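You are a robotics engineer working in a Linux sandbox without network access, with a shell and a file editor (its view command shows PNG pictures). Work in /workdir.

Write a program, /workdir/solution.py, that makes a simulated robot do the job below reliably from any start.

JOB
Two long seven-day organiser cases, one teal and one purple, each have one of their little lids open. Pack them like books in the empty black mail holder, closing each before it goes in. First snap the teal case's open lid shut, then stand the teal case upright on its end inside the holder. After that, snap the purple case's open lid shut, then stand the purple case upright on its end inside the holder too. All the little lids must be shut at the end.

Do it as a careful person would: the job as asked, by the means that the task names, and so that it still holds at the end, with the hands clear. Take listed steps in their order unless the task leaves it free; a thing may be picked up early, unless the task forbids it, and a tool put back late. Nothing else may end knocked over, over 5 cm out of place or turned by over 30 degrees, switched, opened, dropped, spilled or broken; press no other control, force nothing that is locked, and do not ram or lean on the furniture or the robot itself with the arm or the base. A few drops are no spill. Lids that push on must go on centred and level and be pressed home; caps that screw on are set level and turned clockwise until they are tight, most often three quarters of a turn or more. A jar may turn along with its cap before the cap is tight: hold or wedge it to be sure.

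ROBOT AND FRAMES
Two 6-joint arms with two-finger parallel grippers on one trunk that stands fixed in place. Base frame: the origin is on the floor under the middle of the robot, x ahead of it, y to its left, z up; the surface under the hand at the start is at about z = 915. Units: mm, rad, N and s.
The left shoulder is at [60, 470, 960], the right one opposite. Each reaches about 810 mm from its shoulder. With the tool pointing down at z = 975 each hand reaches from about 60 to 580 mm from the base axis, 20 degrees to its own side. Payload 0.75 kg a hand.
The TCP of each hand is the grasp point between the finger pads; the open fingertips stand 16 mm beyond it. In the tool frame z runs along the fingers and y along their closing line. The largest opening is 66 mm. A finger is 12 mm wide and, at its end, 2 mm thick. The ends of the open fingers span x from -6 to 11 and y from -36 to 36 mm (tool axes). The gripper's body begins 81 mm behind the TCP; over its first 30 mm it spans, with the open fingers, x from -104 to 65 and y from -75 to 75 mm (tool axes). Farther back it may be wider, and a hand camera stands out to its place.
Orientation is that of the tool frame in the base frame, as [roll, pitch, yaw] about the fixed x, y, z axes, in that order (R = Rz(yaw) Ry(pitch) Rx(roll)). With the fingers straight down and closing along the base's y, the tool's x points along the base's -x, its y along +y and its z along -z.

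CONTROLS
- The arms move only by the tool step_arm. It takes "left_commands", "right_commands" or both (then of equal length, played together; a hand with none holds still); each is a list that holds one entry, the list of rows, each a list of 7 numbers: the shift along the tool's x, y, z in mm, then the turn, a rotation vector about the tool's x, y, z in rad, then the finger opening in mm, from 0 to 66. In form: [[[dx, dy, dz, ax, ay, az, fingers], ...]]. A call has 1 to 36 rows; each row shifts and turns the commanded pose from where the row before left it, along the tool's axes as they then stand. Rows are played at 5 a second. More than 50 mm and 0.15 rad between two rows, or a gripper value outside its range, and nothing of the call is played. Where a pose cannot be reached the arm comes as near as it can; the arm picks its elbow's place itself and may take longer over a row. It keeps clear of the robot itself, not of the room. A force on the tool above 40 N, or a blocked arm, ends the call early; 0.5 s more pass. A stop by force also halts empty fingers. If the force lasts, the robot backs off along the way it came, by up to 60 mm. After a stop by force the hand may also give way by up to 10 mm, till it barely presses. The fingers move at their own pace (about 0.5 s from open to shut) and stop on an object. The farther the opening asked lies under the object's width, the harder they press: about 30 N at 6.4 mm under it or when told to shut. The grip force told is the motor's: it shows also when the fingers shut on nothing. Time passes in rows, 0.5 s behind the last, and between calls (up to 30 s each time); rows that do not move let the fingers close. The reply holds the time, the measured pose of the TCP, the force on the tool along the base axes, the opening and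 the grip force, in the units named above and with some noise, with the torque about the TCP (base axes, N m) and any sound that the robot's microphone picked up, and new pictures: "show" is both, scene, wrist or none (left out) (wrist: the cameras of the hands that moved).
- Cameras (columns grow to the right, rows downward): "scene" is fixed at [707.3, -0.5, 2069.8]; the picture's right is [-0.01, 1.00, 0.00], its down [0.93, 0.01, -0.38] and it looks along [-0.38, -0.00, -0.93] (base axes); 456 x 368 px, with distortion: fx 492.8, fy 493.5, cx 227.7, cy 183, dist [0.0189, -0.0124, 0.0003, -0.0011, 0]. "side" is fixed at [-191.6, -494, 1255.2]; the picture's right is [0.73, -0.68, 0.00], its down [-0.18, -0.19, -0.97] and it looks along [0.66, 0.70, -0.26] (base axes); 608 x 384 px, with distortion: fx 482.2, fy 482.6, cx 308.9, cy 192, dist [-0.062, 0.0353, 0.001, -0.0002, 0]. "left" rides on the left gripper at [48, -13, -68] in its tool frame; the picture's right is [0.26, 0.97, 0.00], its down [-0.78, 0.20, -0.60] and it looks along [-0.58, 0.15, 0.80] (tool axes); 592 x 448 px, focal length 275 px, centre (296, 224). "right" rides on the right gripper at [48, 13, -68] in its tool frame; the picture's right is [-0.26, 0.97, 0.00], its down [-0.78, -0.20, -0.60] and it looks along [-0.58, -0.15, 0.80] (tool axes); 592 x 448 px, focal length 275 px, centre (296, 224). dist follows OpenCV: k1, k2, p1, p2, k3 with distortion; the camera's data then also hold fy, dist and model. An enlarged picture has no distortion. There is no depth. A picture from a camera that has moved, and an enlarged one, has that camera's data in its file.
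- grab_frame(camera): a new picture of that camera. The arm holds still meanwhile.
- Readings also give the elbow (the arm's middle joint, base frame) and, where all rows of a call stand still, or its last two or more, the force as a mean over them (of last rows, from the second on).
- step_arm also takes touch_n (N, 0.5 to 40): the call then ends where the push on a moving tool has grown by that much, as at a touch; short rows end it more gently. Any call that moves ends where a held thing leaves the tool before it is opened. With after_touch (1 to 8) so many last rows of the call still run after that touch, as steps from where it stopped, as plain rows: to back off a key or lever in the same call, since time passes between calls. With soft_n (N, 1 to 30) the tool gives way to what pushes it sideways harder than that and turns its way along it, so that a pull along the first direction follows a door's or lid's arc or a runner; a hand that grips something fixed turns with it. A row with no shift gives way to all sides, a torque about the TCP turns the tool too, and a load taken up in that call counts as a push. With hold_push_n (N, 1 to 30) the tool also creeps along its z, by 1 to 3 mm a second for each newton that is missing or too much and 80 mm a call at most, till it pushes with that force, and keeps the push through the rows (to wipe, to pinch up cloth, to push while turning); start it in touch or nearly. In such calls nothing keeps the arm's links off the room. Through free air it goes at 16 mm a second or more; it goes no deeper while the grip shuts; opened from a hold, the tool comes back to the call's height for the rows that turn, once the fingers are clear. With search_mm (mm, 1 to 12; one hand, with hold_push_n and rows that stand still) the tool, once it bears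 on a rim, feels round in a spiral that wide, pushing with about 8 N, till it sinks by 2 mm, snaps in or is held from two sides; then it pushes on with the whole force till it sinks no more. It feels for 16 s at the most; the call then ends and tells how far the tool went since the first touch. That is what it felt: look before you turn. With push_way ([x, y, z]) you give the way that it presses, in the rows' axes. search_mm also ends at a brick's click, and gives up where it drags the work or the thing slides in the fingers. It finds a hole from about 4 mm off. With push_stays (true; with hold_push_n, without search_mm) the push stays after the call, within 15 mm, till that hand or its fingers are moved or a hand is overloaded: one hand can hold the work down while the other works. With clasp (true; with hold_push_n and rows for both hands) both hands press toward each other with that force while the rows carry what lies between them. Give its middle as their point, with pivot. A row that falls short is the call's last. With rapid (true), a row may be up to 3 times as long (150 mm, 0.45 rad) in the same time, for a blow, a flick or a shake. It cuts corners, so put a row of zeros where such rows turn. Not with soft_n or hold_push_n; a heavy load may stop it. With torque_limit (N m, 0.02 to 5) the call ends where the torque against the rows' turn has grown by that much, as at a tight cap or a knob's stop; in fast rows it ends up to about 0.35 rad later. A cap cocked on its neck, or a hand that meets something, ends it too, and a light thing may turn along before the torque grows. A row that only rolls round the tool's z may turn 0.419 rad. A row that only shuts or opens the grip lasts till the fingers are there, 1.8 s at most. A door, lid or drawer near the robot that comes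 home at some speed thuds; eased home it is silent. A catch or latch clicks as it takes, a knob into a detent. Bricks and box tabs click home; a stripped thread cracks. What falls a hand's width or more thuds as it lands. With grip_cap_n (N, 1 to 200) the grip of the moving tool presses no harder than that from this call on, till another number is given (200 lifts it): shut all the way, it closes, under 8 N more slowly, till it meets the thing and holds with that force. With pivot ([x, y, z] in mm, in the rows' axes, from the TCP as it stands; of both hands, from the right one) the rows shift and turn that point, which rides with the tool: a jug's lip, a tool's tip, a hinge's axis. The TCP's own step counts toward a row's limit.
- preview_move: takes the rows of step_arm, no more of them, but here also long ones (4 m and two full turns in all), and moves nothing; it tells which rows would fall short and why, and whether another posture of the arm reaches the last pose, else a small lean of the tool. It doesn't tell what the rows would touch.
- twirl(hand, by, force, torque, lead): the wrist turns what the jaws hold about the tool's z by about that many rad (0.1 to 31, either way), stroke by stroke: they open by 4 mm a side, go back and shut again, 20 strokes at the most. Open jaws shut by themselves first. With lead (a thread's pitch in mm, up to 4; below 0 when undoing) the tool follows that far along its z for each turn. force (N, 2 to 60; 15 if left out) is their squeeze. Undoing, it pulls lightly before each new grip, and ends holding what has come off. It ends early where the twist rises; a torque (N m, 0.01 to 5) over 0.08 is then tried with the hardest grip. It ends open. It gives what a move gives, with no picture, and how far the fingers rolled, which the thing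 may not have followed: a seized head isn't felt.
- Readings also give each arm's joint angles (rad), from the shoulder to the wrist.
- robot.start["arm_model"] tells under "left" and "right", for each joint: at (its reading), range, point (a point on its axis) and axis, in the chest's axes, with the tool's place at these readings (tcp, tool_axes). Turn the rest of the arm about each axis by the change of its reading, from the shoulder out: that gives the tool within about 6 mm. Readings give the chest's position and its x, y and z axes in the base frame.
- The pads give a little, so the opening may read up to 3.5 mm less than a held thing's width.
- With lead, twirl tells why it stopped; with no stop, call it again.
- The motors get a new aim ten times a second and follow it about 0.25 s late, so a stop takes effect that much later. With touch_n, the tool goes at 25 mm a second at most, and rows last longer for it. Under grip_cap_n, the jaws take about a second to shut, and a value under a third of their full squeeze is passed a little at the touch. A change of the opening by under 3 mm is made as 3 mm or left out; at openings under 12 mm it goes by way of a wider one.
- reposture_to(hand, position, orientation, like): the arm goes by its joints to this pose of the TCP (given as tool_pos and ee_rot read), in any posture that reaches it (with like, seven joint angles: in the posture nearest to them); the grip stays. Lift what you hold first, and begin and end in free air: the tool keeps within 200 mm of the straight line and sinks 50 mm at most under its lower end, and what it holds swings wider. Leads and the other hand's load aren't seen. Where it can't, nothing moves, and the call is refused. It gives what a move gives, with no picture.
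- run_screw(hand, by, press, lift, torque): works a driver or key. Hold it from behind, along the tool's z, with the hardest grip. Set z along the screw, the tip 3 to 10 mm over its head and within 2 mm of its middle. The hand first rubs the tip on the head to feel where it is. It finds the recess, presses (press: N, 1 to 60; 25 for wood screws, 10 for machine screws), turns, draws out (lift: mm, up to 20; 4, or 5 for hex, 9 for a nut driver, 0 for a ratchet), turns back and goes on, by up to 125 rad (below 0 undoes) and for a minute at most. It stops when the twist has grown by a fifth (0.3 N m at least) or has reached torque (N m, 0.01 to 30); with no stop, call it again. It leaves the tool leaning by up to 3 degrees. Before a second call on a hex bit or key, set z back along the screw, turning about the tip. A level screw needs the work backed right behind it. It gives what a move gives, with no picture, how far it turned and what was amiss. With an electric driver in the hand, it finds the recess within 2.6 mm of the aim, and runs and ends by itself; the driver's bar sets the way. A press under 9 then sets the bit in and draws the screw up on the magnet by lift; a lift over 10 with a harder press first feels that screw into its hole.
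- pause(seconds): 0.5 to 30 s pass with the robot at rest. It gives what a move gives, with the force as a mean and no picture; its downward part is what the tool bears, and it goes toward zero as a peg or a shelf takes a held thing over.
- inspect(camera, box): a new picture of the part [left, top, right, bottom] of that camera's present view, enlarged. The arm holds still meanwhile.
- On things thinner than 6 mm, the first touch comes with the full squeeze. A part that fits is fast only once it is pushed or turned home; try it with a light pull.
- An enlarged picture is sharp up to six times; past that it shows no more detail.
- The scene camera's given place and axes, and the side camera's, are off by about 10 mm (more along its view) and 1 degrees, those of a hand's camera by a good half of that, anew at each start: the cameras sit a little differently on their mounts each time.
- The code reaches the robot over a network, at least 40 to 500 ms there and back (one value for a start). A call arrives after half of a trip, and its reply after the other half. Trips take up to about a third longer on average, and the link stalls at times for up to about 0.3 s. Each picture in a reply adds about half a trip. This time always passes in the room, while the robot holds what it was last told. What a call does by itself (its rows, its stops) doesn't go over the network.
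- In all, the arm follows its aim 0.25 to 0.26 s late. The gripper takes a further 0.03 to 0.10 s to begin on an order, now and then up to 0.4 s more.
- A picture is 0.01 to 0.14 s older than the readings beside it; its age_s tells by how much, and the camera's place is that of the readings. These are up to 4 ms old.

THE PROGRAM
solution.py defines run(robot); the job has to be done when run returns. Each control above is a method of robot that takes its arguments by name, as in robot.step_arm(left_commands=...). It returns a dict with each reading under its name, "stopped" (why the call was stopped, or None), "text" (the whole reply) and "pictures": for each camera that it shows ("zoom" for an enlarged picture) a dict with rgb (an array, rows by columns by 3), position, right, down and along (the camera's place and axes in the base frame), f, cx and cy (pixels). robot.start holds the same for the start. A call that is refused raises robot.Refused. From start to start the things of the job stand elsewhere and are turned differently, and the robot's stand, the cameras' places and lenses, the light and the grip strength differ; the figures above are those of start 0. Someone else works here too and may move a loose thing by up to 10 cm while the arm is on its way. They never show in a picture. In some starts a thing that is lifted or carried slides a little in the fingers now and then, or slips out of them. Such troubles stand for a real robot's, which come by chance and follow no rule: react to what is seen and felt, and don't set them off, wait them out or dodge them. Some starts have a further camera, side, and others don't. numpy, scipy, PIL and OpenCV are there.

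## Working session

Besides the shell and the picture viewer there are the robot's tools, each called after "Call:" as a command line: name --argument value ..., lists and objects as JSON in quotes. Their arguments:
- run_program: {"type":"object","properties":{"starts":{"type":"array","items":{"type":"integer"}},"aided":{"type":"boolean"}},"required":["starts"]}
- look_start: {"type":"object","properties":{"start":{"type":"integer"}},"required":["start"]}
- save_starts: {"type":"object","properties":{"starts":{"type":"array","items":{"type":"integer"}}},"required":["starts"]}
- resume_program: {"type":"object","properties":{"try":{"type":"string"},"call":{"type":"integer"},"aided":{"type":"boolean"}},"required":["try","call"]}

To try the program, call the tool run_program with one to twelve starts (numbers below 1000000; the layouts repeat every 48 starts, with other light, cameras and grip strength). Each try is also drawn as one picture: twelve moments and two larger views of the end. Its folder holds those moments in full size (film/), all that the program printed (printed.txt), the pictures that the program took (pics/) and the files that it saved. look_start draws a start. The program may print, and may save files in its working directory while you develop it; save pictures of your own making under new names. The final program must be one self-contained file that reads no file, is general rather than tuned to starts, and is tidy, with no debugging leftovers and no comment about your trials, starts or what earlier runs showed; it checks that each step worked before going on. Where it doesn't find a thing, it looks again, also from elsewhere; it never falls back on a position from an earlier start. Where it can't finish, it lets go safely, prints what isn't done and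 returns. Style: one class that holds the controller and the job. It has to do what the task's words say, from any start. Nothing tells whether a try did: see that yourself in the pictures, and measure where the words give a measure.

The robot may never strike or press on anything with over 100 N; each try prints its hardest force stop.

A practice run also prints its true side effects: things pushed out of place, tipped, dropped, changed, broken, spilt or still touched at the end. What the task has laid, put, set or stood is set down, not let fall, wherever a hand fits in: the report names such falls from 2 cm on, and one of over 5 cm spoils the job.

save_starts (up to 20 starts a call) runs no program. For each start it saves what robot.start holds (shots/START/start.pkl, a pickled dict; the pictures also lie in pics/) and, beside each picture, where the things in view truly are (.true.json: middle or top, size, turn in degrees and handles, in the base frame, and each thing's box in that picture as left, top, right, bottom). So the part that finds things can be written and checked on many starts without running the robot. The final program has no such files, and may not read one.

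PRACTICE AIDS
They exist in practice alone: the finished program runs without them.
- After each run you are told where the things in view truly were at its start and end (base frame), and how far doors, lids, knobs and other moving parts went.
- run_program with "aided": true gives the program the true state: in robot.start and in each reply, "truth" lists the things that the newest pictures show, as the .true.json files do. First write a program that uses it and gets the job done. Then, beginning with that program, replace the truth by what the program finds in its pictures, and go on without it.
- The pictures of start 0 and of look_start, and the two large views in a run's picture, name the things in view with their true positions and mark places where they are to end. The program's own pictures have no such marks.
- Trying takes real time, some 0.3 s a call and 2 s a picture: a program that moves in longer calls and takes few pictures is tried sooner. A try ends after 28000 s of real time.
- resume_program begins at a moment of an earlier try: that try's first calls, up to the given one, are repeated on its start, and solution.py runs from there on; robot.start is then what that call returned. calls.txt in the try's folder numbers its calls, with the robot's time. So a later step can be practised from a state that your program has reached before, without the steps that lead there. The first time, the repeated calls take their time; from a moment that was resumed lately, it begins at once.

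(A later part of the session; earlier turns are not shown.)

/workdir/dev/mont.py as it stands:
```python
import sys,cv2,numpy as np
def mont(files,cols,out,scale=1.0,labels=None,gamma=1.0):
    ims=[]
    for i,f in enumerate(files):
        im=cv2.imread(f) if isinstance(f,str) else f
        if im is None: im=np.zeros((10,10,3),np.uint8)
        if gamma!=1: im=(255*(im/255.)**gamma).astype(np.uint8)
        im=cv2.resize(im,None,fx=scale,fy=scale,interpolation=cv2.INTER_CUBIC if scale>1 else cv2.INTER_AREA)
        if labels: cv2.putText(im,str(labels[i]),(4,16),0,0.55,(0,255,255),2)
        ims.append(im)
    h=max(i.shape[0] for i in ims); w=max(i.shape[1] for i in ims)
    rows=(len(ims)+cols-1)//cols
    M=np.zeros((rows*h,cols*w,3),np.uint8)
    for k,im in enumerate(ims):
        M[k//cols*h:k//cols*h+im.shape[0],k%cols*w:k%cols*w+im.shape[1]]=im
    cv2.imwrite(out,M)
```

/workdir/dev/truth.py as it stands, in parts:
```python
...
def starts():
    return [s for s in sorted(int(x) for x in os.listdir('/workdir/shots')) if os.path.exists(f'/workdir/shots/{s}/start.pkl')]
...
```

```bash
cd /workdir; cat dev/vis.py; cat dev/dbg.py dev/truth.py
```

```text
import cv2
TOP=915.0
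CASE=np.array([238.,44.,26.]); LID=dict(l=52.,w=32.8,t=2.,tab=(14.,5.,11.),tab_at=49.3)
HOLDER=dict(l=200.,w=80.,h=110.,plate=250.,t=3.)
def box(lo,hi,T=np.eye(4)):
    lo,hi=np.array(lo,float),np.array(hi,float)
    return T@pose(p=(lo+hi)/2),(hi-lo)/2
def lid_frame(i,angle=0.):
    "x along the case, -y along the lid, origin on the hinge"
    return pose(Rx(-angle),(34.*(i-3),22,27))
def case_boxes(lid=None,angle=np.radians(70)):
    out=[box((-119,-22,0),(119,22,26))]
    a,b,c=LID['tab']
    for i in range(7):
        F=lid_frame(i,angle if i==lid else 0)
        out.append(box((-LID['w']/2,-LID['l'],-1),(LID['w']/2,0,1),F))
        out.append(box((-a/2,-LID['tab_at']-b/2,1),(a/2,-LID['tab_at']+b/2,1+c),F))
    return out
def holder_boxes():
    l,w,h,H,t=HOLDER['l']/2,HOLDER['w']/2,HOLDER['h'],HOLDER['plate'],HOLDER['t']
    return [box((-l,-w,0),(l,-w+t,h)),box((-l,-w+t,0),(-l+t,w-t,h)),box((l-t,-w+t,0),(l,w-t,h)),box((-l,w-t,0),(l,w,H)),box((-l,-w,0),(l,w,4))]
def apply(T,X): return np.asarray(X)@T[:3,:3].T+T[:3,3]
SIGNS=np.array([[a,b,c] for a in(-1,1) for b in(-1,1) for c in(-1,1)],float)
def corners(b): return apply(b[0],SIGNS*b[1])
def edge_points(boxes,step):
    P,D=[],[]
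    for T,h in boxes:
        for k in range(3):
            if h[k]<2: continue
            n=max(1,int(2*h[k]/step)); t=((np.arange(n)+.5)/n*2-1)*h[k]
            for s in SIGNS[SIGNS[:,k]>0]:
                X=np.tile(s*h,(n,1)); X[:,k]=t
                P.append(apply(T,X)); D.append(np.tile(T[:3,k],(n,1)))
    return np.vstack(P),np.vstack(D)
def cast(boxes,origin,rays):
    "first box hit by each ray (-1: none), the ray parameter and the face"
    best=np.full(len(rays),np.inf); which=np.full(len(rays),-1); face=np.zeros(len(rays),int)
    for i,(T,h) in enumerate(boxes):
        o=(origin-T[:3,3])@T[:3,:3]; d=rays@T[:3,:3]; d=np.where(abs(d)<1e-9,1e-9,d)
        a=(-np.sign(d)*h-o)/d; near=a.max(1); far=((np.sign(d)*h-o)/d).min(1)
        hit=(near<far)&(near>0)&(near<best)
        best[hit]=near[hit]; which[hit]=i; k=a[hit].argmax(1); face[hit]=2*k+(d[hit,k]<0)
    return which,best,face
def make_view(p):
    rgb=np.ascontiguousarray(p['rgb']); K=np.array([[p['f'],0,p['cx']-.5],[0,p.get('fy',p['f']),p['cy']-.5],[0,0,1]])
    if 'dist' in p: rgb=cv2.undistort(rgb,K,np.array(p['dist'],float))
    U,_,Vt=np.linalg.svd(np.c_[p['right'],p['down'],p['along']])
    im=cv2.GaussianBlur(rgb.astype(np.float32),(0,0),0.7)
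    px=im[::3,::3].reshape(-1,3); y=px.mean(1)
    ok=(y>70)&(px.max(1)<250)&(np.ptp(px,axis=1)<0.3*y)
    if ok.sum()>100:
        px=px[ok]; px=px[px.mean(1)>=np.median(px.mean(1))]
        white=np.median(px/px.mean(1,keepdims=True),0); im=im/white.astype(np.float32)
    return dict(T=pose(U@Vt,p['position']),K=K,im=im,rgb=rgb)
def tint(im,colour):
    "0..1: how surely the pixels have a case's colour"
    r,g,b=im[...,0],im[...,1],im[...,2]; y=(r+g+b)/3+25
    c=(np.minimum(g,b+0.05*y)-r)/y-np.maximum(0,b-g-.12*y)/y if colour=='teal' else (np.minimum(r+.08*y,b)-g)/y-np.maximum(0,r-b)/y
    if colour=='purple': c=np.minimum(c,(r-g)/y*4+.1)
    lo,hi=(0.06,0.17) if colour=='teal' else (0.1,0.2)
    return np.clip((c-lo)/(hi-lo),0,1)
def pix(K,X): return X[...,:2]/np.maximum(X[...,2:],1.)*K[[0,1],[0,1]]+K[:2,2]
def rays_of(K,u): return np.c_[(u-K[:2,2])/K[[0,1],[0,1]],np.ones(len(u))]
def sample(im,u):
    u=np.asarray(u,np.float32); sh=u.shape[:-1]; u=u.reshape(sh[0],-1,2)
    return cv2.remap(im,u,None,cv2.INTER_LINEAR,borderMode=cv2.BORDER_REPLICATE).reshape(sh+im.shape[2:])
def seen_edges(view,M,boxes,P,D,gap=1.5):
    "M: object->camera. visible edge samples with pixel, normal and the (box,face) on either side"
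    K=view['K']; X=apply(M,P); u=pix(K,X); h,w=view['im'].shape[:2]
    t=pix(K,X+D@M[:3,:3].T)-u; L=np.linalg.norm(t,axis=1)
    ok=(X[:,2]>15)&(u>4).all(1)&(u<(w-5,h-5)).all(1)&(L*X[:,2]/K[0,0]>.2)
    if 'hidden' in view: ok[ok]=view['hidden'][u[ok,1].astype(int),u[ok,0].astype(int)]==0
    eye=inv(M)[:3,3]; i=np.flatnonzero(ok)
    i=i[cast(boxes,eye,P[i]-eye)[1]>1-1.0/X[i,2]]
    n=(t[i]/L[i,None])@[[0,1],[-1,0]]; u=u[i]
    sides=[cast(boxes,eye,rays_of(K,u+s*gap*n)@M[:3,:3]) for s in(-1,1)]
    return i,u,n,sides
def profiles(im,u,n,reach):
    s=np.arange(-reach,reach+1.); t=n@[[0,1],[-1,0]]
    return sum(sample(im,(u+k*t)[:,None]+s[None,:,None]*n[:,None]) for k in(-1.5,0,1.5))/3
def peak(score,fine,reach):
    "offset of the best candidate in each profile, refined on 'fine'"
    m=score.shape[1]//2; s=np.arange(-m,m+1); r=np.arange(len(score))
    k=(score*np.exp(-.5*(s/(.9*reach))**2)*(abs(s)<=reach)).argmax(1); val=score[r,k]
    k=np.clip(k,2,2*m-2); k=k+np.stack([fine[r,k+j] for j in(-1,0,1)],1).argmax(1)-1
    a,b,c=fine[r,k-1],fine[r,k],fine[r,k+1]
    return s[k]+np.clip(.5*(a-c)/np.minimum(a-2*b+c,-1e-6),-.5,.5),val
def shifted(A,k): return np.roll(A,-k,axis=1)
def match_case(view,M,colour,lid,reach,details=True):
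    boxes=case_boxes(lid); scale=view['K'][0,0]/max(60,np.linalg.norm(M[:3,3]))
    P,D=edge_points(boxes,np.clip(6/scale,2.5,6)); ne=len(P)
    ys=np.linspace(-27,19,12)
    S=np.array([(34.*(i-2.5),y,27.8) for i in range(6) if lid not in(i,i+1) for y in ys])
    P=np.vstack([P,S]); D=np.vstack([D,np.tile((0,1,0),(len(S),1))])
    i,u,n,(A,B)=seen_edges(view,M,boxes,P,D)
    if len(i)<5: return None
    kind=[np.where(s[0]<0,0,np.where(s[0]%2==1,2,1)) for s in(A,B)]   # 0 none, 1 dark, 2 light lid
    flip=kind[0]<kind[1]; n[flip]*=-1; hi,lo=np.maximum(*kind),np.minimum(*kind)
    seam=i>=ne; outline=~seam&(lo==0)&(hi>0)
    near_seam=(abs((P[i,0]+119+17)%34-17)<1.5)&(abs(P[i,0])<110)&(P[i,2]<29)&(abs(D[i,1])>.9)
    top=np.where(flip,B[2],A[2])==5
    step=~seam&(lo==1)&(hi==2)&~near_seam&top
    keep=(outline&~near_seam)|(details&(seam|step))
    i,u,n,seam,outline=i[keep],u[keep],n[keep],seam[keep],outline[keep]
    if len(i)<5: return None
    I=profiles(view['im'],u,n,reach+5); C=tint(I,colour); Y=np.log(I.mean(2)+15)
    grad=np.linalg.norm(shifted(I,1)-shifted(I,-1),axis=2)
    inner=(shifted(C,-2)+shifted(C,-3))/2; outer=(shifted(C,2)+shifted(C,3))/2
    edge=np.maximum(inner-outer,0)*np.minimum(1,.4+grad/60)*(1+grad/400)
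    fall=np.maximum(shifted(Y,-1)-shifted(Y,1),0)*inner*outer*2
    w=int(np.clip(round(1.3*scale+.5),2,4))
    dark=np.maximum(np.minimum(shifted(Y,w),shifted(Y,-w))-Y,0)*shifted(C,w)*shifted(C,-w)*3
    score=np.where(outline[:,None],edge,np.where(seam[:,None],dark,fall))
    off,val=peak(score,np.where(seam[:,None],-Y,grad),reach)
    ok=val>.2
    if 'hidden' in view: ok&=sample(view['hidden'],(u+off[:,None]*n)[:,None])[:,0]==0
    return dict(P=P[i][ok],n=n[ok],u=(u+off[:,None]*n)[ok],tried=len(i))
def match_holder(view,M,reach):
    boxes=holder_boxes(); scale=view['K'][0,0]/max(60,np.linalg.norm(M[:3,3]))
    l,w,h,H,t=HOLDER['l']/2,HOLDER['w']/2,HOLDER['h'],HOLDER['plate'],HOLDER['t']
    shape=[box((-l,-w,0),(l,w-t,h)),box((-l,w-t,0),(l,w,H))]
    P,D=edge_points(shape,np.clip(6/scale,3,8)); ne=len(P)
    P2,D2=edge_points([box((-l+t,-w+t,h),(l-t,w-t,h))],np.clip(6/scale,3,8))
    P2,k=np.unique(P2,axis=0,return_index=True); P=np.vstack([P,P2]); D=np.vstack([D,D2[k]])
    i,u,n,(A,B)=seen_edges(view,M,shape,P,D)
    if len(i)<5: return None
    mouth=i>=ne; outline=~mouth&((A[0]<0)!=(B[0]<0))
    centre=pix(view['K'],apply(M,P[i]*(.98,.9,1)))
    flip=np.where(mouth,((centre-u)*n).sum(1)>0,A[0]<0); n[flip]*=-1
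    keep=outline|mouth; i,u,n,mouth=i[keep],u[keep],n[keep],mouth[keep]
    if len(i)<5: return None
    I=profiles(view['im'],u,n,reach+5); G=I.mean(2); Y=np.log(G+8)
    plain=1-np.maximum(tint(I,'teal'),tint(I,'purple'))
    rise=np.maximum(shifted(Y,1)+shifted(Y,2)-shifted(Y,-1)-shifted(Y,-2),0)/2*shifted(plain,2)*shifted(plain,3)
    inside=np.minimum(shifted(G,-3),shifted(G,-2))
    rise=rise*np.clip((110-inside)/40,0,1)*np.where(mouth[:,None],np.clip((110-shifted(G,3))/40,0,1),1)
    off,val=peak(rise,shifted(G,1)-shifted(G,-1),reach)
    ok=val>.18
    if 'hidden' in view: ok&=sample(view['hidden'],(u+off[:,None]*n)[:,None])[:,0]==0
    return dict(P=P[i][ok],n=n[ok],u=(u+off[:,None]*n)[ok],tried=len(i),w=np.where(mouth[ok],.4,np.clip(val[ok],.3,1)))
def frame(T,sigma):
    "a pose to be adjusted; sigma: prior spread of the shift (mm) and the turn (deg) along the base axes"
    s=np.array(sigma,float)*np.repeat((1,np.pi/180),3)
    return dict(T=T.copy(),T0=T.copy(),info=np.diag(1/s**2))
def twist(A,B): return np.r_[B[:3,3]-A[:3,3],Rot.from_matrix(B[:3,:3]@A[:3,:3].T).as_rotvec()]
def nudge(T,d): return pose(Rot.from_rotvec(d[3:]).as_matrix()@T[:3,:3],T[:3,3]+d[:3])
def adjust(links,reaches=(24,14,8,5,3,3)):
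    "links: dict(view, cam frame, mount, obj frame, match(view,M,reach))"
    frames=list({id(f):f for l in links for f in(l['cam'],l['obj'])}.values()); at={id(f):6*k for k,f in enumerate(frames)}
    for reach in reaches:
        for l in links: l['m']=l['match'](l['view'],inv(l['cam']['T']@l['mount'])@l['obj']['T'],reach)
        for width in(reach/2,reach/3,reach/4):
            A=np.zeros((6*len(frames),)*2); b=np.zeros(len(A))
            for f in frames:
                k=slice(at[id(f)],at[id(f)]+6); A[k,k]+=f['info']; b[k]-=f['info']@twist(f['T0'],f['T'])
            for l in links:
                m=l['m']; l['good']=0; l['share']=0; l['rms']=9
                if m is None or not len(m['P']): continue
                K=l['view']['K']; C=l['cam']['T']@l['mount']; W=apply(l['obj']['T'],m['P']); X=apply(inv(C),W)
                r=((m['u']-pix(K,X))*m['n']).sum(1)
                g=m['n']*K[[0,1],[0,1]]/X[:,2:]; g=np.c_[g,-(g*X[:,:2]).sum(1)/X[:,2]]@C[:3,:3].T
                J=np.zeros((len(r),len(A)))
                for f,s in((l['obj'],1),(l['cam'],-1)): J[:,at[id(f)]:at[id(f)]+6]=s*np.c_[g,np.cross(W-f['T'][:3,3],g)]
                width=max(width,.9); w=m.get('w',1)/(1+(r/width)**2)**2/(2.0*width)**2
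                A+=J.T@(J*w[:,None]); b+=J.T@(r*w)
                good=abs(r)<1.5; l['good']=good.sum(); l['share']=good.sum()/m['tried']; l['rms']=np.sqrt((r[good]**2).mean()) if good.any() else 9; l['r']=r
            d=np.linalg.solve(A,b)
            for f in frames: f['T']=nudge(f['T'],d[at[id(f)]:at[id(f)]+6])
    cov=np.linalg.inv(A)
    for f in frames: k=slice(at[id(f)],at[id(f)]+6); f['cov']=cov[k,k]
def finger_points(gap):
    out=[]
    for s in(-1,1):
        out.append(np.array([(x,s*(gap/2+y),z) for x,y,z in [(-4,0,16),(9,0,16),(-4,2.5,16),(9,2.5,16),(-27,6,-52),(33,6,-45),(-24,28,-45),(30,28,-45),(-22,7,-75),(26,7,-75),(-22,28,-75),(26,28,-75)]]))
    return out
def hide(view,hulls,grow):
    "hulls: point sets in the camera frame"
    m=np.zeros(view['im'].shape[:2],np.uint8)
    for X in hulls:
        front=X[X[:,2]>5]; back=X[X[:,2]<=5]
        if not len(front): continue
        cut=[a+(b-a)*(a[2]-5)/(a[2]-b[2]) for a in front for b in back]
        u=pix(view['K'],np.vstack([front]+cut))
        cv2.fillConvexPoly(m,cv2.convexHull(np.clip(u,-2e4,2e4).astype(np.int32)),1)
    view['hidden']=cv2.dilate(m,cv2.getStructuringElement(cv2.MORPH_ELLIPSE,(2*grow+1,)*2))
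FINGER=np.array([(18.2,20.7,-30),(8.3,0.2,18),(8.3,-.2,18),(-1.7,-.3,17.8),(-17.8,3.9,-30)],float)
def finger_lines(gap):
    "points along the outline of both fingers: outer edge, tip, inner edge"
    P,D,S=[],[],[]
    for s in(-1,1):
        V=(FINGER+(0,gap/2,0))*(1,s,1)
        for k,(a,b,n,t0,t1) in enumerate([(0,1,20,.25,.96),(2,3,6,.25,.8),(3,4,20,.04,.9)]):
            if k and gap<20: continue
            t=np.linspace(t0,t1,n)[:,None]; P.append(V[a]+t*(V[b]-V[a])); D.append(np.tile((V[b]-V[a])/np.linalg.norm(V[b]-V[a]),(n,1))); S.append(np.c_[np.full(n,s),np.full(n,a),t])
    return np.vstack(P),np.vstack(D),np.vstack(S)
def match_fingers(view,M,gap,reach):
    P,D,S=finger_lines(gap); K=view['K']; h,w=view['im'].shape[:2]
    u=pix(K,apply(M,P)); t=pix(K,apply(M,P+.1*D))-u; n=(t/np.linalg.norm(t,axis=1,keepdims=True))@[[0,1],[-1,0]]
    inside=pix(K,apply(M,np.c_[np.zeros(len(P)),S[:,0]*(gap/2+8),np.full(len(P),-20)]))
    n[((inside-u)*n).sum(1)>0]*=-1
    ok=(u>8).all(1)&(u<(w-9,h-9)).all(1); P,u,n,S=P[ok],u[ok],n[ok],S[ok]
    G=profiles(view['im'],u,n,reach+5).max(2); Y=np.log(G+25)
    rise=np.maximum(shifted(Y,1)+shifted(Y,2)-shifted(Y,-1)-shifted(Y,-2),0)/2*np.clip((115-shifted(G,-3))/30,0,1)
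    off,val=peak(rise,shifted(G,1)-shifted(G,-1),reach); ok=val>.3
    return dict(P=P[ok],n=n[ok],u=(u+off[:,None]*n)[ok],tried=len(P),S=S[ok])
def coarse_mount(shots,mount):
    "the shift of the camera that lays the finger outlines on the strongest dark-to-bright steps"
    g=np.arange(-13,13.1,1.); grid=np.stack(np.meshgrid(g,g,g),-1).reshape(-1,3); grid=grid[np.linalg.norm(grid,axis=1)<14.5]
    score=-(grid**2).sum(1)*.02
    for view,gap in shots:
        P,D,S=finger_lines(gap); K=view['K']; M=inv(mount); h,w=view['im'].shape[:2]
        u=pix(K,apply(M,P)); t=pix(K,apply(M,P+.1*D))-u; n=(t/np.linalg.norm(t,axis=1,keepdims=True))@[[0,1],[-1,0]]
        inside=pix(K,apply(M,np.c_[np.zeros(len(P)),S[:,0]*(gap/2+8),np.full(len(P),-20)]))
        n[((inside-u)*n).sum(1)>0]*=-1
        U=pix(K,apply(M,P)[None]-(grid@M[:3,:3].T)[:,None]); Y=np.log(view['im'].max(2)+25)
        score=score+np.clip(sample(Y,U+3*n)-sample(Y,U-3*n),-.5,.7).sum(1)
    return nudge(mount,np.r_[grid[score.argmax()],0,0,0])
import sys; sys.path.insert(0,'/workdir/dev')
exec(open('/workdir/dev/kin.py').read()); exec(open('/workdir/dev/vis.py').read())
import pickle
from mont import mont
np.set_printoptions(suppress=True,linewidth=170)
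def draw(links,s=1.5):
    v=links[0]['view']; im=(255*(v['rgb'][...,::-1]/255.)**.7).astype(np.uint8)
    if 'hidden' in v: im[v['hidden']>0,0]=120
    im=cv2.resize(im,None,fx=s,fy=s,interpolation=cv2.INTER_CUBIC)
    for l in links:
        m=l.get('m')
        if m is None or not len(m['P']): continue
        u=pix(v['K'],apply(inv(l['cam']['T']@l['mount'])@l['obj']['T'],m['P']))
        for a,b,r in zip(u,m['u'],l['r']):
            p=tuple(np.round((a+.5)*s-.5).astype(int).tolist()); cv2.circle(im,p,1,(0,255,0) if abs(r)<1.5 else (0,0,255),-1)
    return im
def true_objs(T):
    out={}
    cases=[t for t in T if t['name']=='pill organiser']
    for t in cases:
        F=pose(Rz(np.radians(t['yaw'])),(*t['centre'][:2],915))
        best=min((l for l in T if l['name'].endswith(' lid')),key=lambda l:abs(apply(inv(F),l['pivot'])[1]-22)+max(0,abs(apply(inv(F),l['pivot'])[0])-105))
        out['purple' if best['name'].startswith('spare') else 'teal']=F
    for t in T:
        if t['name']=='mail holder': out['holder']=pose(Rz(np.radians(t['yaw'])),(*t.get('centre',t.get('top'))[:2],915))
    return out
OPEN={'teal':3,'purple':5}
def matcher(n,lid='open'):
    if n=='holder': return match_holder
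    return lambda v,M,r: match_case(v,M,n,OPEN[n] if lid=='open' else None,r,r<=8)
def deg6(d): return np.round(np.r_[d[:3],np.degrees(d[3:])],1)
import json,glob,pickle,os
import numpy as np
def starts():
    return [s for s in sorted(int(x) for x in os.listdir('/workdir/shots')) if os.path.exists(f'/workdir/shots/{s}/start.pkl')]
def load(s):
    d=pickle.load(open(f'/workdir/shots/{s}/start.pkl','rb'))
    T={}
    for f in glob.glob(f'/workdir/shots/{s}/pics/*.true.json'):
        for t in json.load(open(f))['things']:
            T[(t['name'],tuple(t.get('centre',t.get('top'))))]=t
    return d,list(T.values())
```

```bash
cd /workdir; cat dev/harness.py dev/harness2.py dev/exp3.py dev/mk.sh dev/mont.py; cat dev/t12.py dev/t10.py; ls shots/3 shots/3/pics; ls runs runs/008*
```

```text
import pickle
def project(p,X):
    X=np.atleast_2d(X)-p['position']; z=X@p['along']
    return np.c_[X@p['right']/z*p['f']+p['cx'],X@p['down']/z*p.get('fy',p['f'])+p['cy']]
class H:
    def __init__(s,robot):
        s.robot=robot; s.r=robot.start; s.log=[]; s.g={'left':66,'right':66}; s.truth=robot.start.get('truth')
    def T(s,side): return read_T(s.r,side)
    def q(s,side): return read_q(s.r,side)
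    def rows(s,side,poses,**kw):
        A=s.T(side); rows=[]
        for B in poses:
            D=inv(A)@B; rows.append([*map(float,D[:3,3]),*map(float,Rot.from_matrix(D[:3,:3]).as_rotvec()),s.g[side]]); A=B
        for i in range(0,len(rows),36):
            s.r=s.robot.step_arm(**{side+'_commands':[rows[i:i+36]]},**kw)
            if s.r.get('truth'): s.truth=s.r['truth']
            ex=[k+': '+str(v) for k,v in s.r.items() if 'reach' in k or 'sound' in k or 'hear' in k]
            if s.r['stopped'] or ex: print('  !!',s.r['stopped'],ex); break
    def line(s,side,B,mm=25,rad=0.1,**kw):
        A=s.T(side); w=Rot.from_matrix(A[:3,:3].T@B[:3,:3]).as_rotvec()
        n=int(max(1,np.ceil(np.linalg.norm(B[:3,3]-A[:3,3])/mm),np.ceil(np.linalg.norm(w)/rad)))
        s.rows(side,[pose(A[:3,:3]@Rot.from_rotvec(w*t).as_matrix(),A[:3,3]+(B[:3,3]-A[:3,3])*t) for t in np.arange(1,n+1)/n],**kw)
    def err(s,side,B):
        A=s.T(side); return np.round(A[:3,3]-B[:3,3],1),np.round(np.degrees(Rot.from_matrix(A[:3,:3]@B[:3,:3].T).as_rotvec()),1)
    def go(s,side,B,n=2,verbose=True,**kw):
        for i in range(n):
            s.line(side,B,**kw)
            if verbose: print('  go',*s.err(side,B),end=';')
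        if verbose: print(np.round(s.q(side),2))
    def grip(s,side,g,**kw):
        s.g[side]=g; s.rows(side,[s.T(side)]*2,**kw)
    def snap(s,cam,tag=''):
        r=s.robot.grab_frame(camera=cam); p=list(r['pictures'].values())[0]
        s.log.append(dict(tag=tag,cam=cam,pic=p,r={k:v for k,v in s.r.items() if k not in('pictures','arm_model')},truth=r.get('truth'))); return p
    def zoom(s,cam,X,half,tag=''):
        p=s.robot.start['pictures'][cam]; u=project(p,X)[0]; z=(np.array(X)-p['position'])@p['along']; h=half*p['f']/z
        Hh,W=p['rgb'].shape[:2]
        box=[int(max(0,u[0]-h*W/Hh)),int(max(0,u[1]-h)),int(min(W,u[0]+h*W/Hh)),int(min(Hh,u[1]+h))]
        r=s.robot.inspect(camera=cam,box=box); p=r['pictures']['zoom']
        s.log.append(dict(tag=tag,cam=cam,zoom=1,pic=p,r={k:v for k,v in s.r.items() if k not in('pictures','arm_model')},truth=r.get('truth'))); return p
    def save(s): pickle.dump(s.log,open('log.pkl','wb'))
def tool(az,down,roll=0,p=(0,0,0)):
    "tool pointing to azimuth az, 'down' degrees under the horizontal"
    return pose(Rz(np.radians(az))@Ry(np.radians(90+down))@Rz(np.radians(roll)),p)
def true_objs(T):
    out={}
    for t in [t for t in T if t['name']=='pill organiser']:
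        F=pose(Rz(np.radians(t['yaw'])),(*t['centre'][:2],915))
        L=[l for l in T if l['name'].endswith(' lid')]
        if not L: continue
        best=min(L,key=lambda l:abs(apply(inv(F),l['pivot'])[1]-22)+max(0,abs(apply(inv(F),l['pivot'])[0])-105))
        out['purple' if best['name'].startswith('spare') else 'teal']=F
    for t in T:
        if t['name']=='mail holder': out['holder']=pose(Rz(np.radians(t['yaw'])),(*t.get('centre',t.get('top'))[:2],915))
    return out
def deg6(d): return np.round(np.r_[d[:3],np.degrees(d[3:])],1)
np.set_printoptions(suppress=True,linewidth=170)
class H2(H):
    def __init__(s,robot):
        super().__init__(robot); s.O=true_objs(s.truth); s.lid={'teal':3,'purple':5}; s.E=np.eye(4)
    def matcher(s,n):
        if n=='holder': return match_holder
        return lambda v,M,r: match_case(v,M,n,s.lid[n],r,r<=8)
    def calib(s,a):
        shots=[]
        for g in (66,40,0):
            s.grip(a,g); v=make_view(s.snap(a,'calib')); shots.append((v,s.r[a+'_width']))
        m0=inv(s.T(a))@v['T']; cam=frame(m0,[4,4,5]+[.4]*3); cam['T']=coarse_mount(shots,m0); obj=frame(np.eye(4),[.01]*6)
        ls=[dict(view=v,cam=cam,mount=np.eye(4),obj=obj,match=lambda v,M,r,w=w:match_fingers(v,M,w,r)) for v,w in shots]
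        adjust(ls,(8,5,3)); s.mount=cam['T']; print('mount',deg6(twist(m0,s.mount)),[round(l['share'],2) for l in ls])
    def look(s,a,tag='look',names=None):
        v=make_view(s.snap(a,tag)); Tt=s.T(a)
        hide(v,[apply(inv(s.mount),X) for X in finger_points(s.r[a+'_width'])],8)
        cam=frame(s.E@Tt,[6]*3+[3]*3)
        ls=[dict(view=v,cam=cam,mount=s.mount,obj=frame(s.O[n],[.5,.5,.1,.05,.05,.3]),match=s.matcher(n)) for n in (names or s.O)]
        adjust(ls,(30,20,14,8,8,5,3,3)); s.E=cam['T']@inv(Tt)
        print(' look',deg6(twist(Tt,cam['T'])),[(int(l['good']),round(float(l['share']),2)) for l in ls]); return cam['T']
    def tgo(s,a,B,**kw): s.go(a,inv(s.E)@B,**kw)
    def tell(s,a,tag=''):
        T=s.E@s.T(a); tr=s.truth or []
        extra=[l for l in s.r['text'].split('\n') if not any(l.startswith(k) for k in('clock','left_','right_','chest','left joints','right joints'))]
        print(tag,'in case',np.round(apply(inv(s.O['teal']),T[:3,3]+16*T[:3,2]),1),'F',s.r[a+'_ft_force'],'w',s.r[a+'_width'],s.r[a+'_grip_force'],extra,[(t['name'][:9],t['now']) for t in tr if 'lid' in t['name'] and abs(t['now'])>.05])
DAYS=['sunday','monday','tuesday','wednesday','thursday','friday','saturday']
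def true_case(T,name):
    "full pose of a case from the lids that truth lists"
    A,B=[],[]
    for t in T:
        w=t['name'].split()
        if w[-1]=='lid' and (w[0]=='spare')==(name=='purple'):
            F=lid_frame(DAYS.index(w[-2]),np.radians(t['now']))
            A+=[F[:3,3],apply(F,(0,-49.3,6.5)),F[:3,3]+(100,0,0)]; p=np.array(t['pivot'])
            B+=[p,t['handles'][0],p-100*np.array(t['axis'])]
    if not A: return None
    A,B=np.array(A),np.array(B,float); R=Rot.align_vectors(B-B.mean(0),A-A.mean(0))[0].as_matrix()
    return pose(R,B.mean(0)-R@A.mean(0))
def run(robot):
    h=H2(robot); a='right'; C=h.O['teal']
    if C[0,0]<0: yaw=180
    else: yaw=0
    def inhand(tag):
        h.zoom('side',C[:3,3]+(0,0,110),170,tag); tr=h.log[-1]['truth']; K=true_case(tr,'teal'); h.snap(a,tag)
        if K is None: print(tag,'no truth'); return
        G=inv(K)@h.E@h.T(a); z=G[:3,2]; y=G[:3,1]
        print(tag,'TCP in case',np.round(G[:3,3],1),'beta',np.round(np.degrees(np.arctan2(abs(z[0]),-z[2])),1),'close axis',np.round(y,2),'case x',np.round(K[:3,0],2),'z',np.round(K[2,3]-915),'w',h.r[a+'_width'],h.r[a+'_grip_force'],[(t['name'][:9],t['now']) for t in tr if 'lid' in t['name'] and abs(t['now'])>.5 and 'spare' not in t['name']])
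    try:
        h.go(a,tool(0,90,0,(340,-200,1100)),n=1,verbose=False)
        h.go(a,tool(0,75,0,(400,-150,1060)),verbose=False); h.calib(a); h.look(a)
        def tip(y,z,x=0): return C@tool(yaw,90,0,(x,y,z+18))@pose(p=(-3,0,0))
        h.tgo(a,tip(42,100),verbose=False); h.look(a)
        h.tgo(a,tip(42,62),verbose=False); h.look(a); h.tell(a,'behind')
        for y,z in [(15,60),(0,56),(-8,48),(-13,39),(-14,32)]:
            h.tgo(a,tip(y,z),n=1,mm=5,verbose=False,show='wrist')
        h.tell(a,'arc')
        for f in (8,12,16,20,25,30):
            h.rows(a,[h.T(a)]*8,show='wrist',hold_push_n=f); h.tell(a,f'press{f}')
            if 'click' in h.r['text']: break
        h.zoom('side',C[:3,3],100,'pressed')
        h.tgo(a,tip(-14,90),n=1,verbose=False); h.lid['teal']=None; h.look(a); h.grip(a,66)
        e=-1 if yaw==0 else 1
        G=C@tool(yaw,90,0,(e*100,-4,25))@pose(p=(-3,0,0))
        h.tgo(a,G@pose(p=(0,0,-45)),verbose=False); h.look(a); h.tgo(a,G@pose(p=(0,0,-45)),n=1,verbose=False); h.tgo(a,G,n=2,mm=10,verbose=False); h.tell(a,'at grasp')
        h.grip(a,0,show='wrist',grip_cap_n=8); inhand('gripped')
        foot=np.array((-e*119,-4,0)); v=np.array((e*100,-4,25))-foot
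        for th in (20,40,60,75):
            p=foot+Ry(-e*np.radians(th))@v
            h.tgo(a,pose(p=(-th*.6,0,0))@C@tool(yaw,90-th/3,0,p)@pose(p=(-3,0,0)),n=1,mm=8,verbose=False); inhand(f'th{th}')
        h.grip(a,0,grip_cap_n=200); inhand('tight')
        h.go(a,pose(p=(0,0,30))@h.T(a),n=1,mm=8,verbose=False); inhand('lifted')
        h.r=robot.pause(seconds=10); inhand('waited')
        # stand it up on the counter
        for i in range(2):
            K=true_case(h.log[-2]['truth'],'teal'); up=e*K[:3,0]; w=np.cross(up,(0,0,1)); R=Rot.from_rotvec(w/np.linalg.norm(w)*np.arcsin(np.linalg.norm(w))).as_matrix()
            T=h.T(a); h.go(a,pose(R@T[:3,:3],T[:3,3]),verbose=False); inhand('upright')
        h.line(a,pose(p=(0,0,-60))@h.T(a),mm=3,touch_n=4); h.tell(a,'down'); inhand('down')
        h.grip(a,66); inhand('open'); h.go(a,h.T(a)@pose(p=(0,0,-50)),n=1,verbose=False); inhand('away')
    finally: h.save()
#!/bin/bash
cd /workdir; cat "${@/#/dev/}" > solution.py
import sys,cv2,numpy as np
def mont(files,cols,out,scale=1.0,labels=None,gamma=1.0):
    ims=[]
    for i,f in enumerate(files):
        im=cv2.imread(f) if isinstance(f,str) else f
        if im is None: im=np.zeros((10,10,3),np.uint8)
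        if gamma!=1: im=(255*(im/255.)**gamma).astype(np.uint8)
        im=cv2.resize(im,None,fx=scale,fy=scale,interpolation=cv2.INTER_CUBIC if scale>1 else cv2.INTER_AREA)
        if labels: cv2.putText(im,str(labels[i]),(4,16),0,0.55,(0,255,255),2)
        ims.append(im)
    h=max(i.shape[0] for i in ims); w=max(i.shape[1] for i in ims)
    rows=(len(ims)+cols-1)//cols
    M=np.zeros((rows*h,cols*w,3),np.uint8)
    for k,im in enumerate(ims):
        M[k//cols*h:k//cols*h+im.shape[0],k%cols*w:k%cols*w+im.shape[1]]=im
    cv2.imwrite(out,M)
from dbg import *
import json
exec(open('harness2.py').read().split('DAYS=')[1].join(['DAYS=','']))
R='../runs/007_start20/'
log=pickle.load(open(R+'log.pkl','rb'))
def pic(n):
    j=json.load(open(R+f'pics/{n}.json')); j['rgb']=cv2.imread(R+f'pics/{n}.png')[...,::-1]; return j
print(json.load(open(R+'pics/026_right.json')))
shots=[(make_view(l['pic']),l['r']['right_width']) for l in log if l['tag']=='calib']
m0=inv(read_T(log[2]['r'],'right'))@shots[2][0]['T']; cam=frame(m0,[4,4,5]+[.4]*3); cam['T']=coarse_mount(shots,m0); obj=frame(np.eye(4),[.01]*6)
ls=[dict(view=v,cam=cam,mount=np.eye(4),obj=obj,match=lambda v,M,r,w=w:match_fingers(v,M,w,r)) for v,w in shots]
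adjust(ls,(8,5,3)); mount=cam['T']
C=pose(Rz(np.radians(-11)),(392,-104,915)); ims=[]
for n in ('020','021','023','024','025','026','030'):
    v=make_view(pic(n+'_right')); Tt=v['T']@inv(m0); hide(v,[apply(inv(mount),X) for X in finger_points(0)],8)
    cam=frame(Tt,[6]*3+[3]*3); l=dict(view=v,cam=cam,mount=mount,obj=frame(C,[.01]*6),match=matcher('teal',None)); adjust([l],(30,20,14,8,8,5,3,3))
    print(n,deg6(twist(Tt,cam['T'])),l['good'],round(l['share'],2),'tip',np.round(apply(inv(C)@cam['T'],(3,0,18)),1),np.round(np.sqrt(np.diag(cam['cov']))[:3],1)); ims.append(draw([l],1))
ims=ims[2:]+[cv2.imread(R+'pics/028_zoom.png')]
mont(ims,3,'m1.png',.9)
from dbg import *; import truth
L=pickle.load(open('../runs/006_start20/log.pkl','rb')); d,T=truth.load(20); O=true_objs(T)
l=[l for l in L if l['tag']=='pressed'][0]; v=make_view(l['pic']); cam=frame(v['T'],[8]*3+[.7]*3)
ls=[dict(view=v,cam=cam,mount=np.eye(4),obj=frame(O[n],[.5,.5,.1,.05,.05,.3]),match=matcher(n,'open' if n=='purple' else None)) for n in O]; adjust(ls,(40,25,14,8,5,3,3))
print([l['share'] for l in ls]); M=inv(cam['T'])@O['teal']
im=cv2.resize(v['rgb'][...,::-1],None,fx=6,fy=6,interpolation=cv2.INTER_CUBIC)
for z in (28,31,34,37):
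    u=pix(v['K'],apply(M,[(3.9,-12.4,z),(3.9-6,-12.4,z),(3.9+6,-12.4,z)]))*6+2.5
    cv2.line(im,tuple(u[1].astype(int).tolist()),tuple(u[2].astype(int).tolist()),(0,255,255),1); cv2.putText(im,str(z),tuple(u[2].astype(int).tolist()),0,.5,(0,255,255))
c=u[0].astype(int); ims=[im[c[1]-200:c[1]+200,c[0]-250:c[0]+250]]
for l in [l for l in L if l['tag']=='calib']:
    v=make_view(l['pic']); m=inv(read_T(l['r'],'right'))@v['T']; m=nudge(m,np.r_[-1.1,2.1,-.7,np.radians([0,.2,-.2])])
    P,_,_=finger_lines(l['r']['right_width']); im=cv2.resize(v['rgb'][...,::-1],None,fx=3,fy=3,interpolation=cv2.INTER_CUBIC)
    for u in pix(v['K'],apply(inv(m),P))*3+1: cv2.circle(im,tuple(u.astype(int).tolist()),1,(0,255,0),-1)
    ims.append(im[330:730,500:1380])
cv2.imwrite('m1.png',np.vstack([np.hstack([ims[0],ims[1]]),np.hstack([ims[3][:,200:700],ims[2]])]))
shots/3:
pics
start.pkl

shots/3/pics:
000_left.json
000_left.png
000_left.true.json
000_right.json
000_right.png
000_right.true.json
000_scene.json
000_scene.png
000_scene.true.json
000_side.json
000_side.png
000_side.true.json
runs:
004_start0
005_start25
006_start20
007_start20
008_start22

runs/008_start22:
calls.txt
film
film.png
log.pkl
pics
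printed.txt
solution.py
```

View /workdir/start0/pics/000_scene.png

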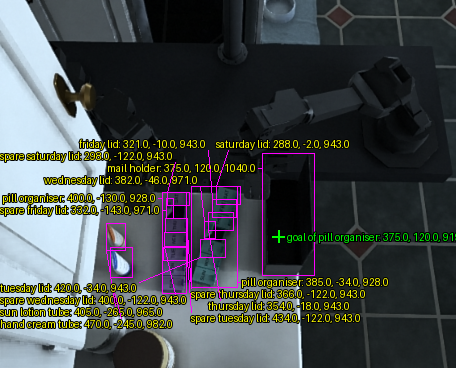

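View /workdir/start0/pics/000_side.png

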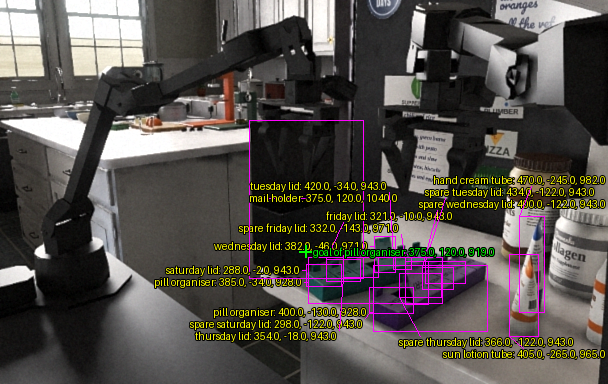

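```bash
cd /workdir/dev; python -c "
from mont import mont; import truth,os
S=truth.starts()
mont([f'../shots/{s}/pics/000_scene.png' for s in S[:20]],5,'m1.png',.8,S[:20],gamma=.8)
S2=[s for s in S if os.path.exists(f'../shots/{s}/pics/000_side.png')]; print(len(S),len(S2),[s for s in S if s not in S2])
mont([f'../shots/{s}/pics/000_side.png' for s in S2[:16]],4,'m2.png',.75,S2[:16],gamma=.8)
"
```

```text
46 46 []
```

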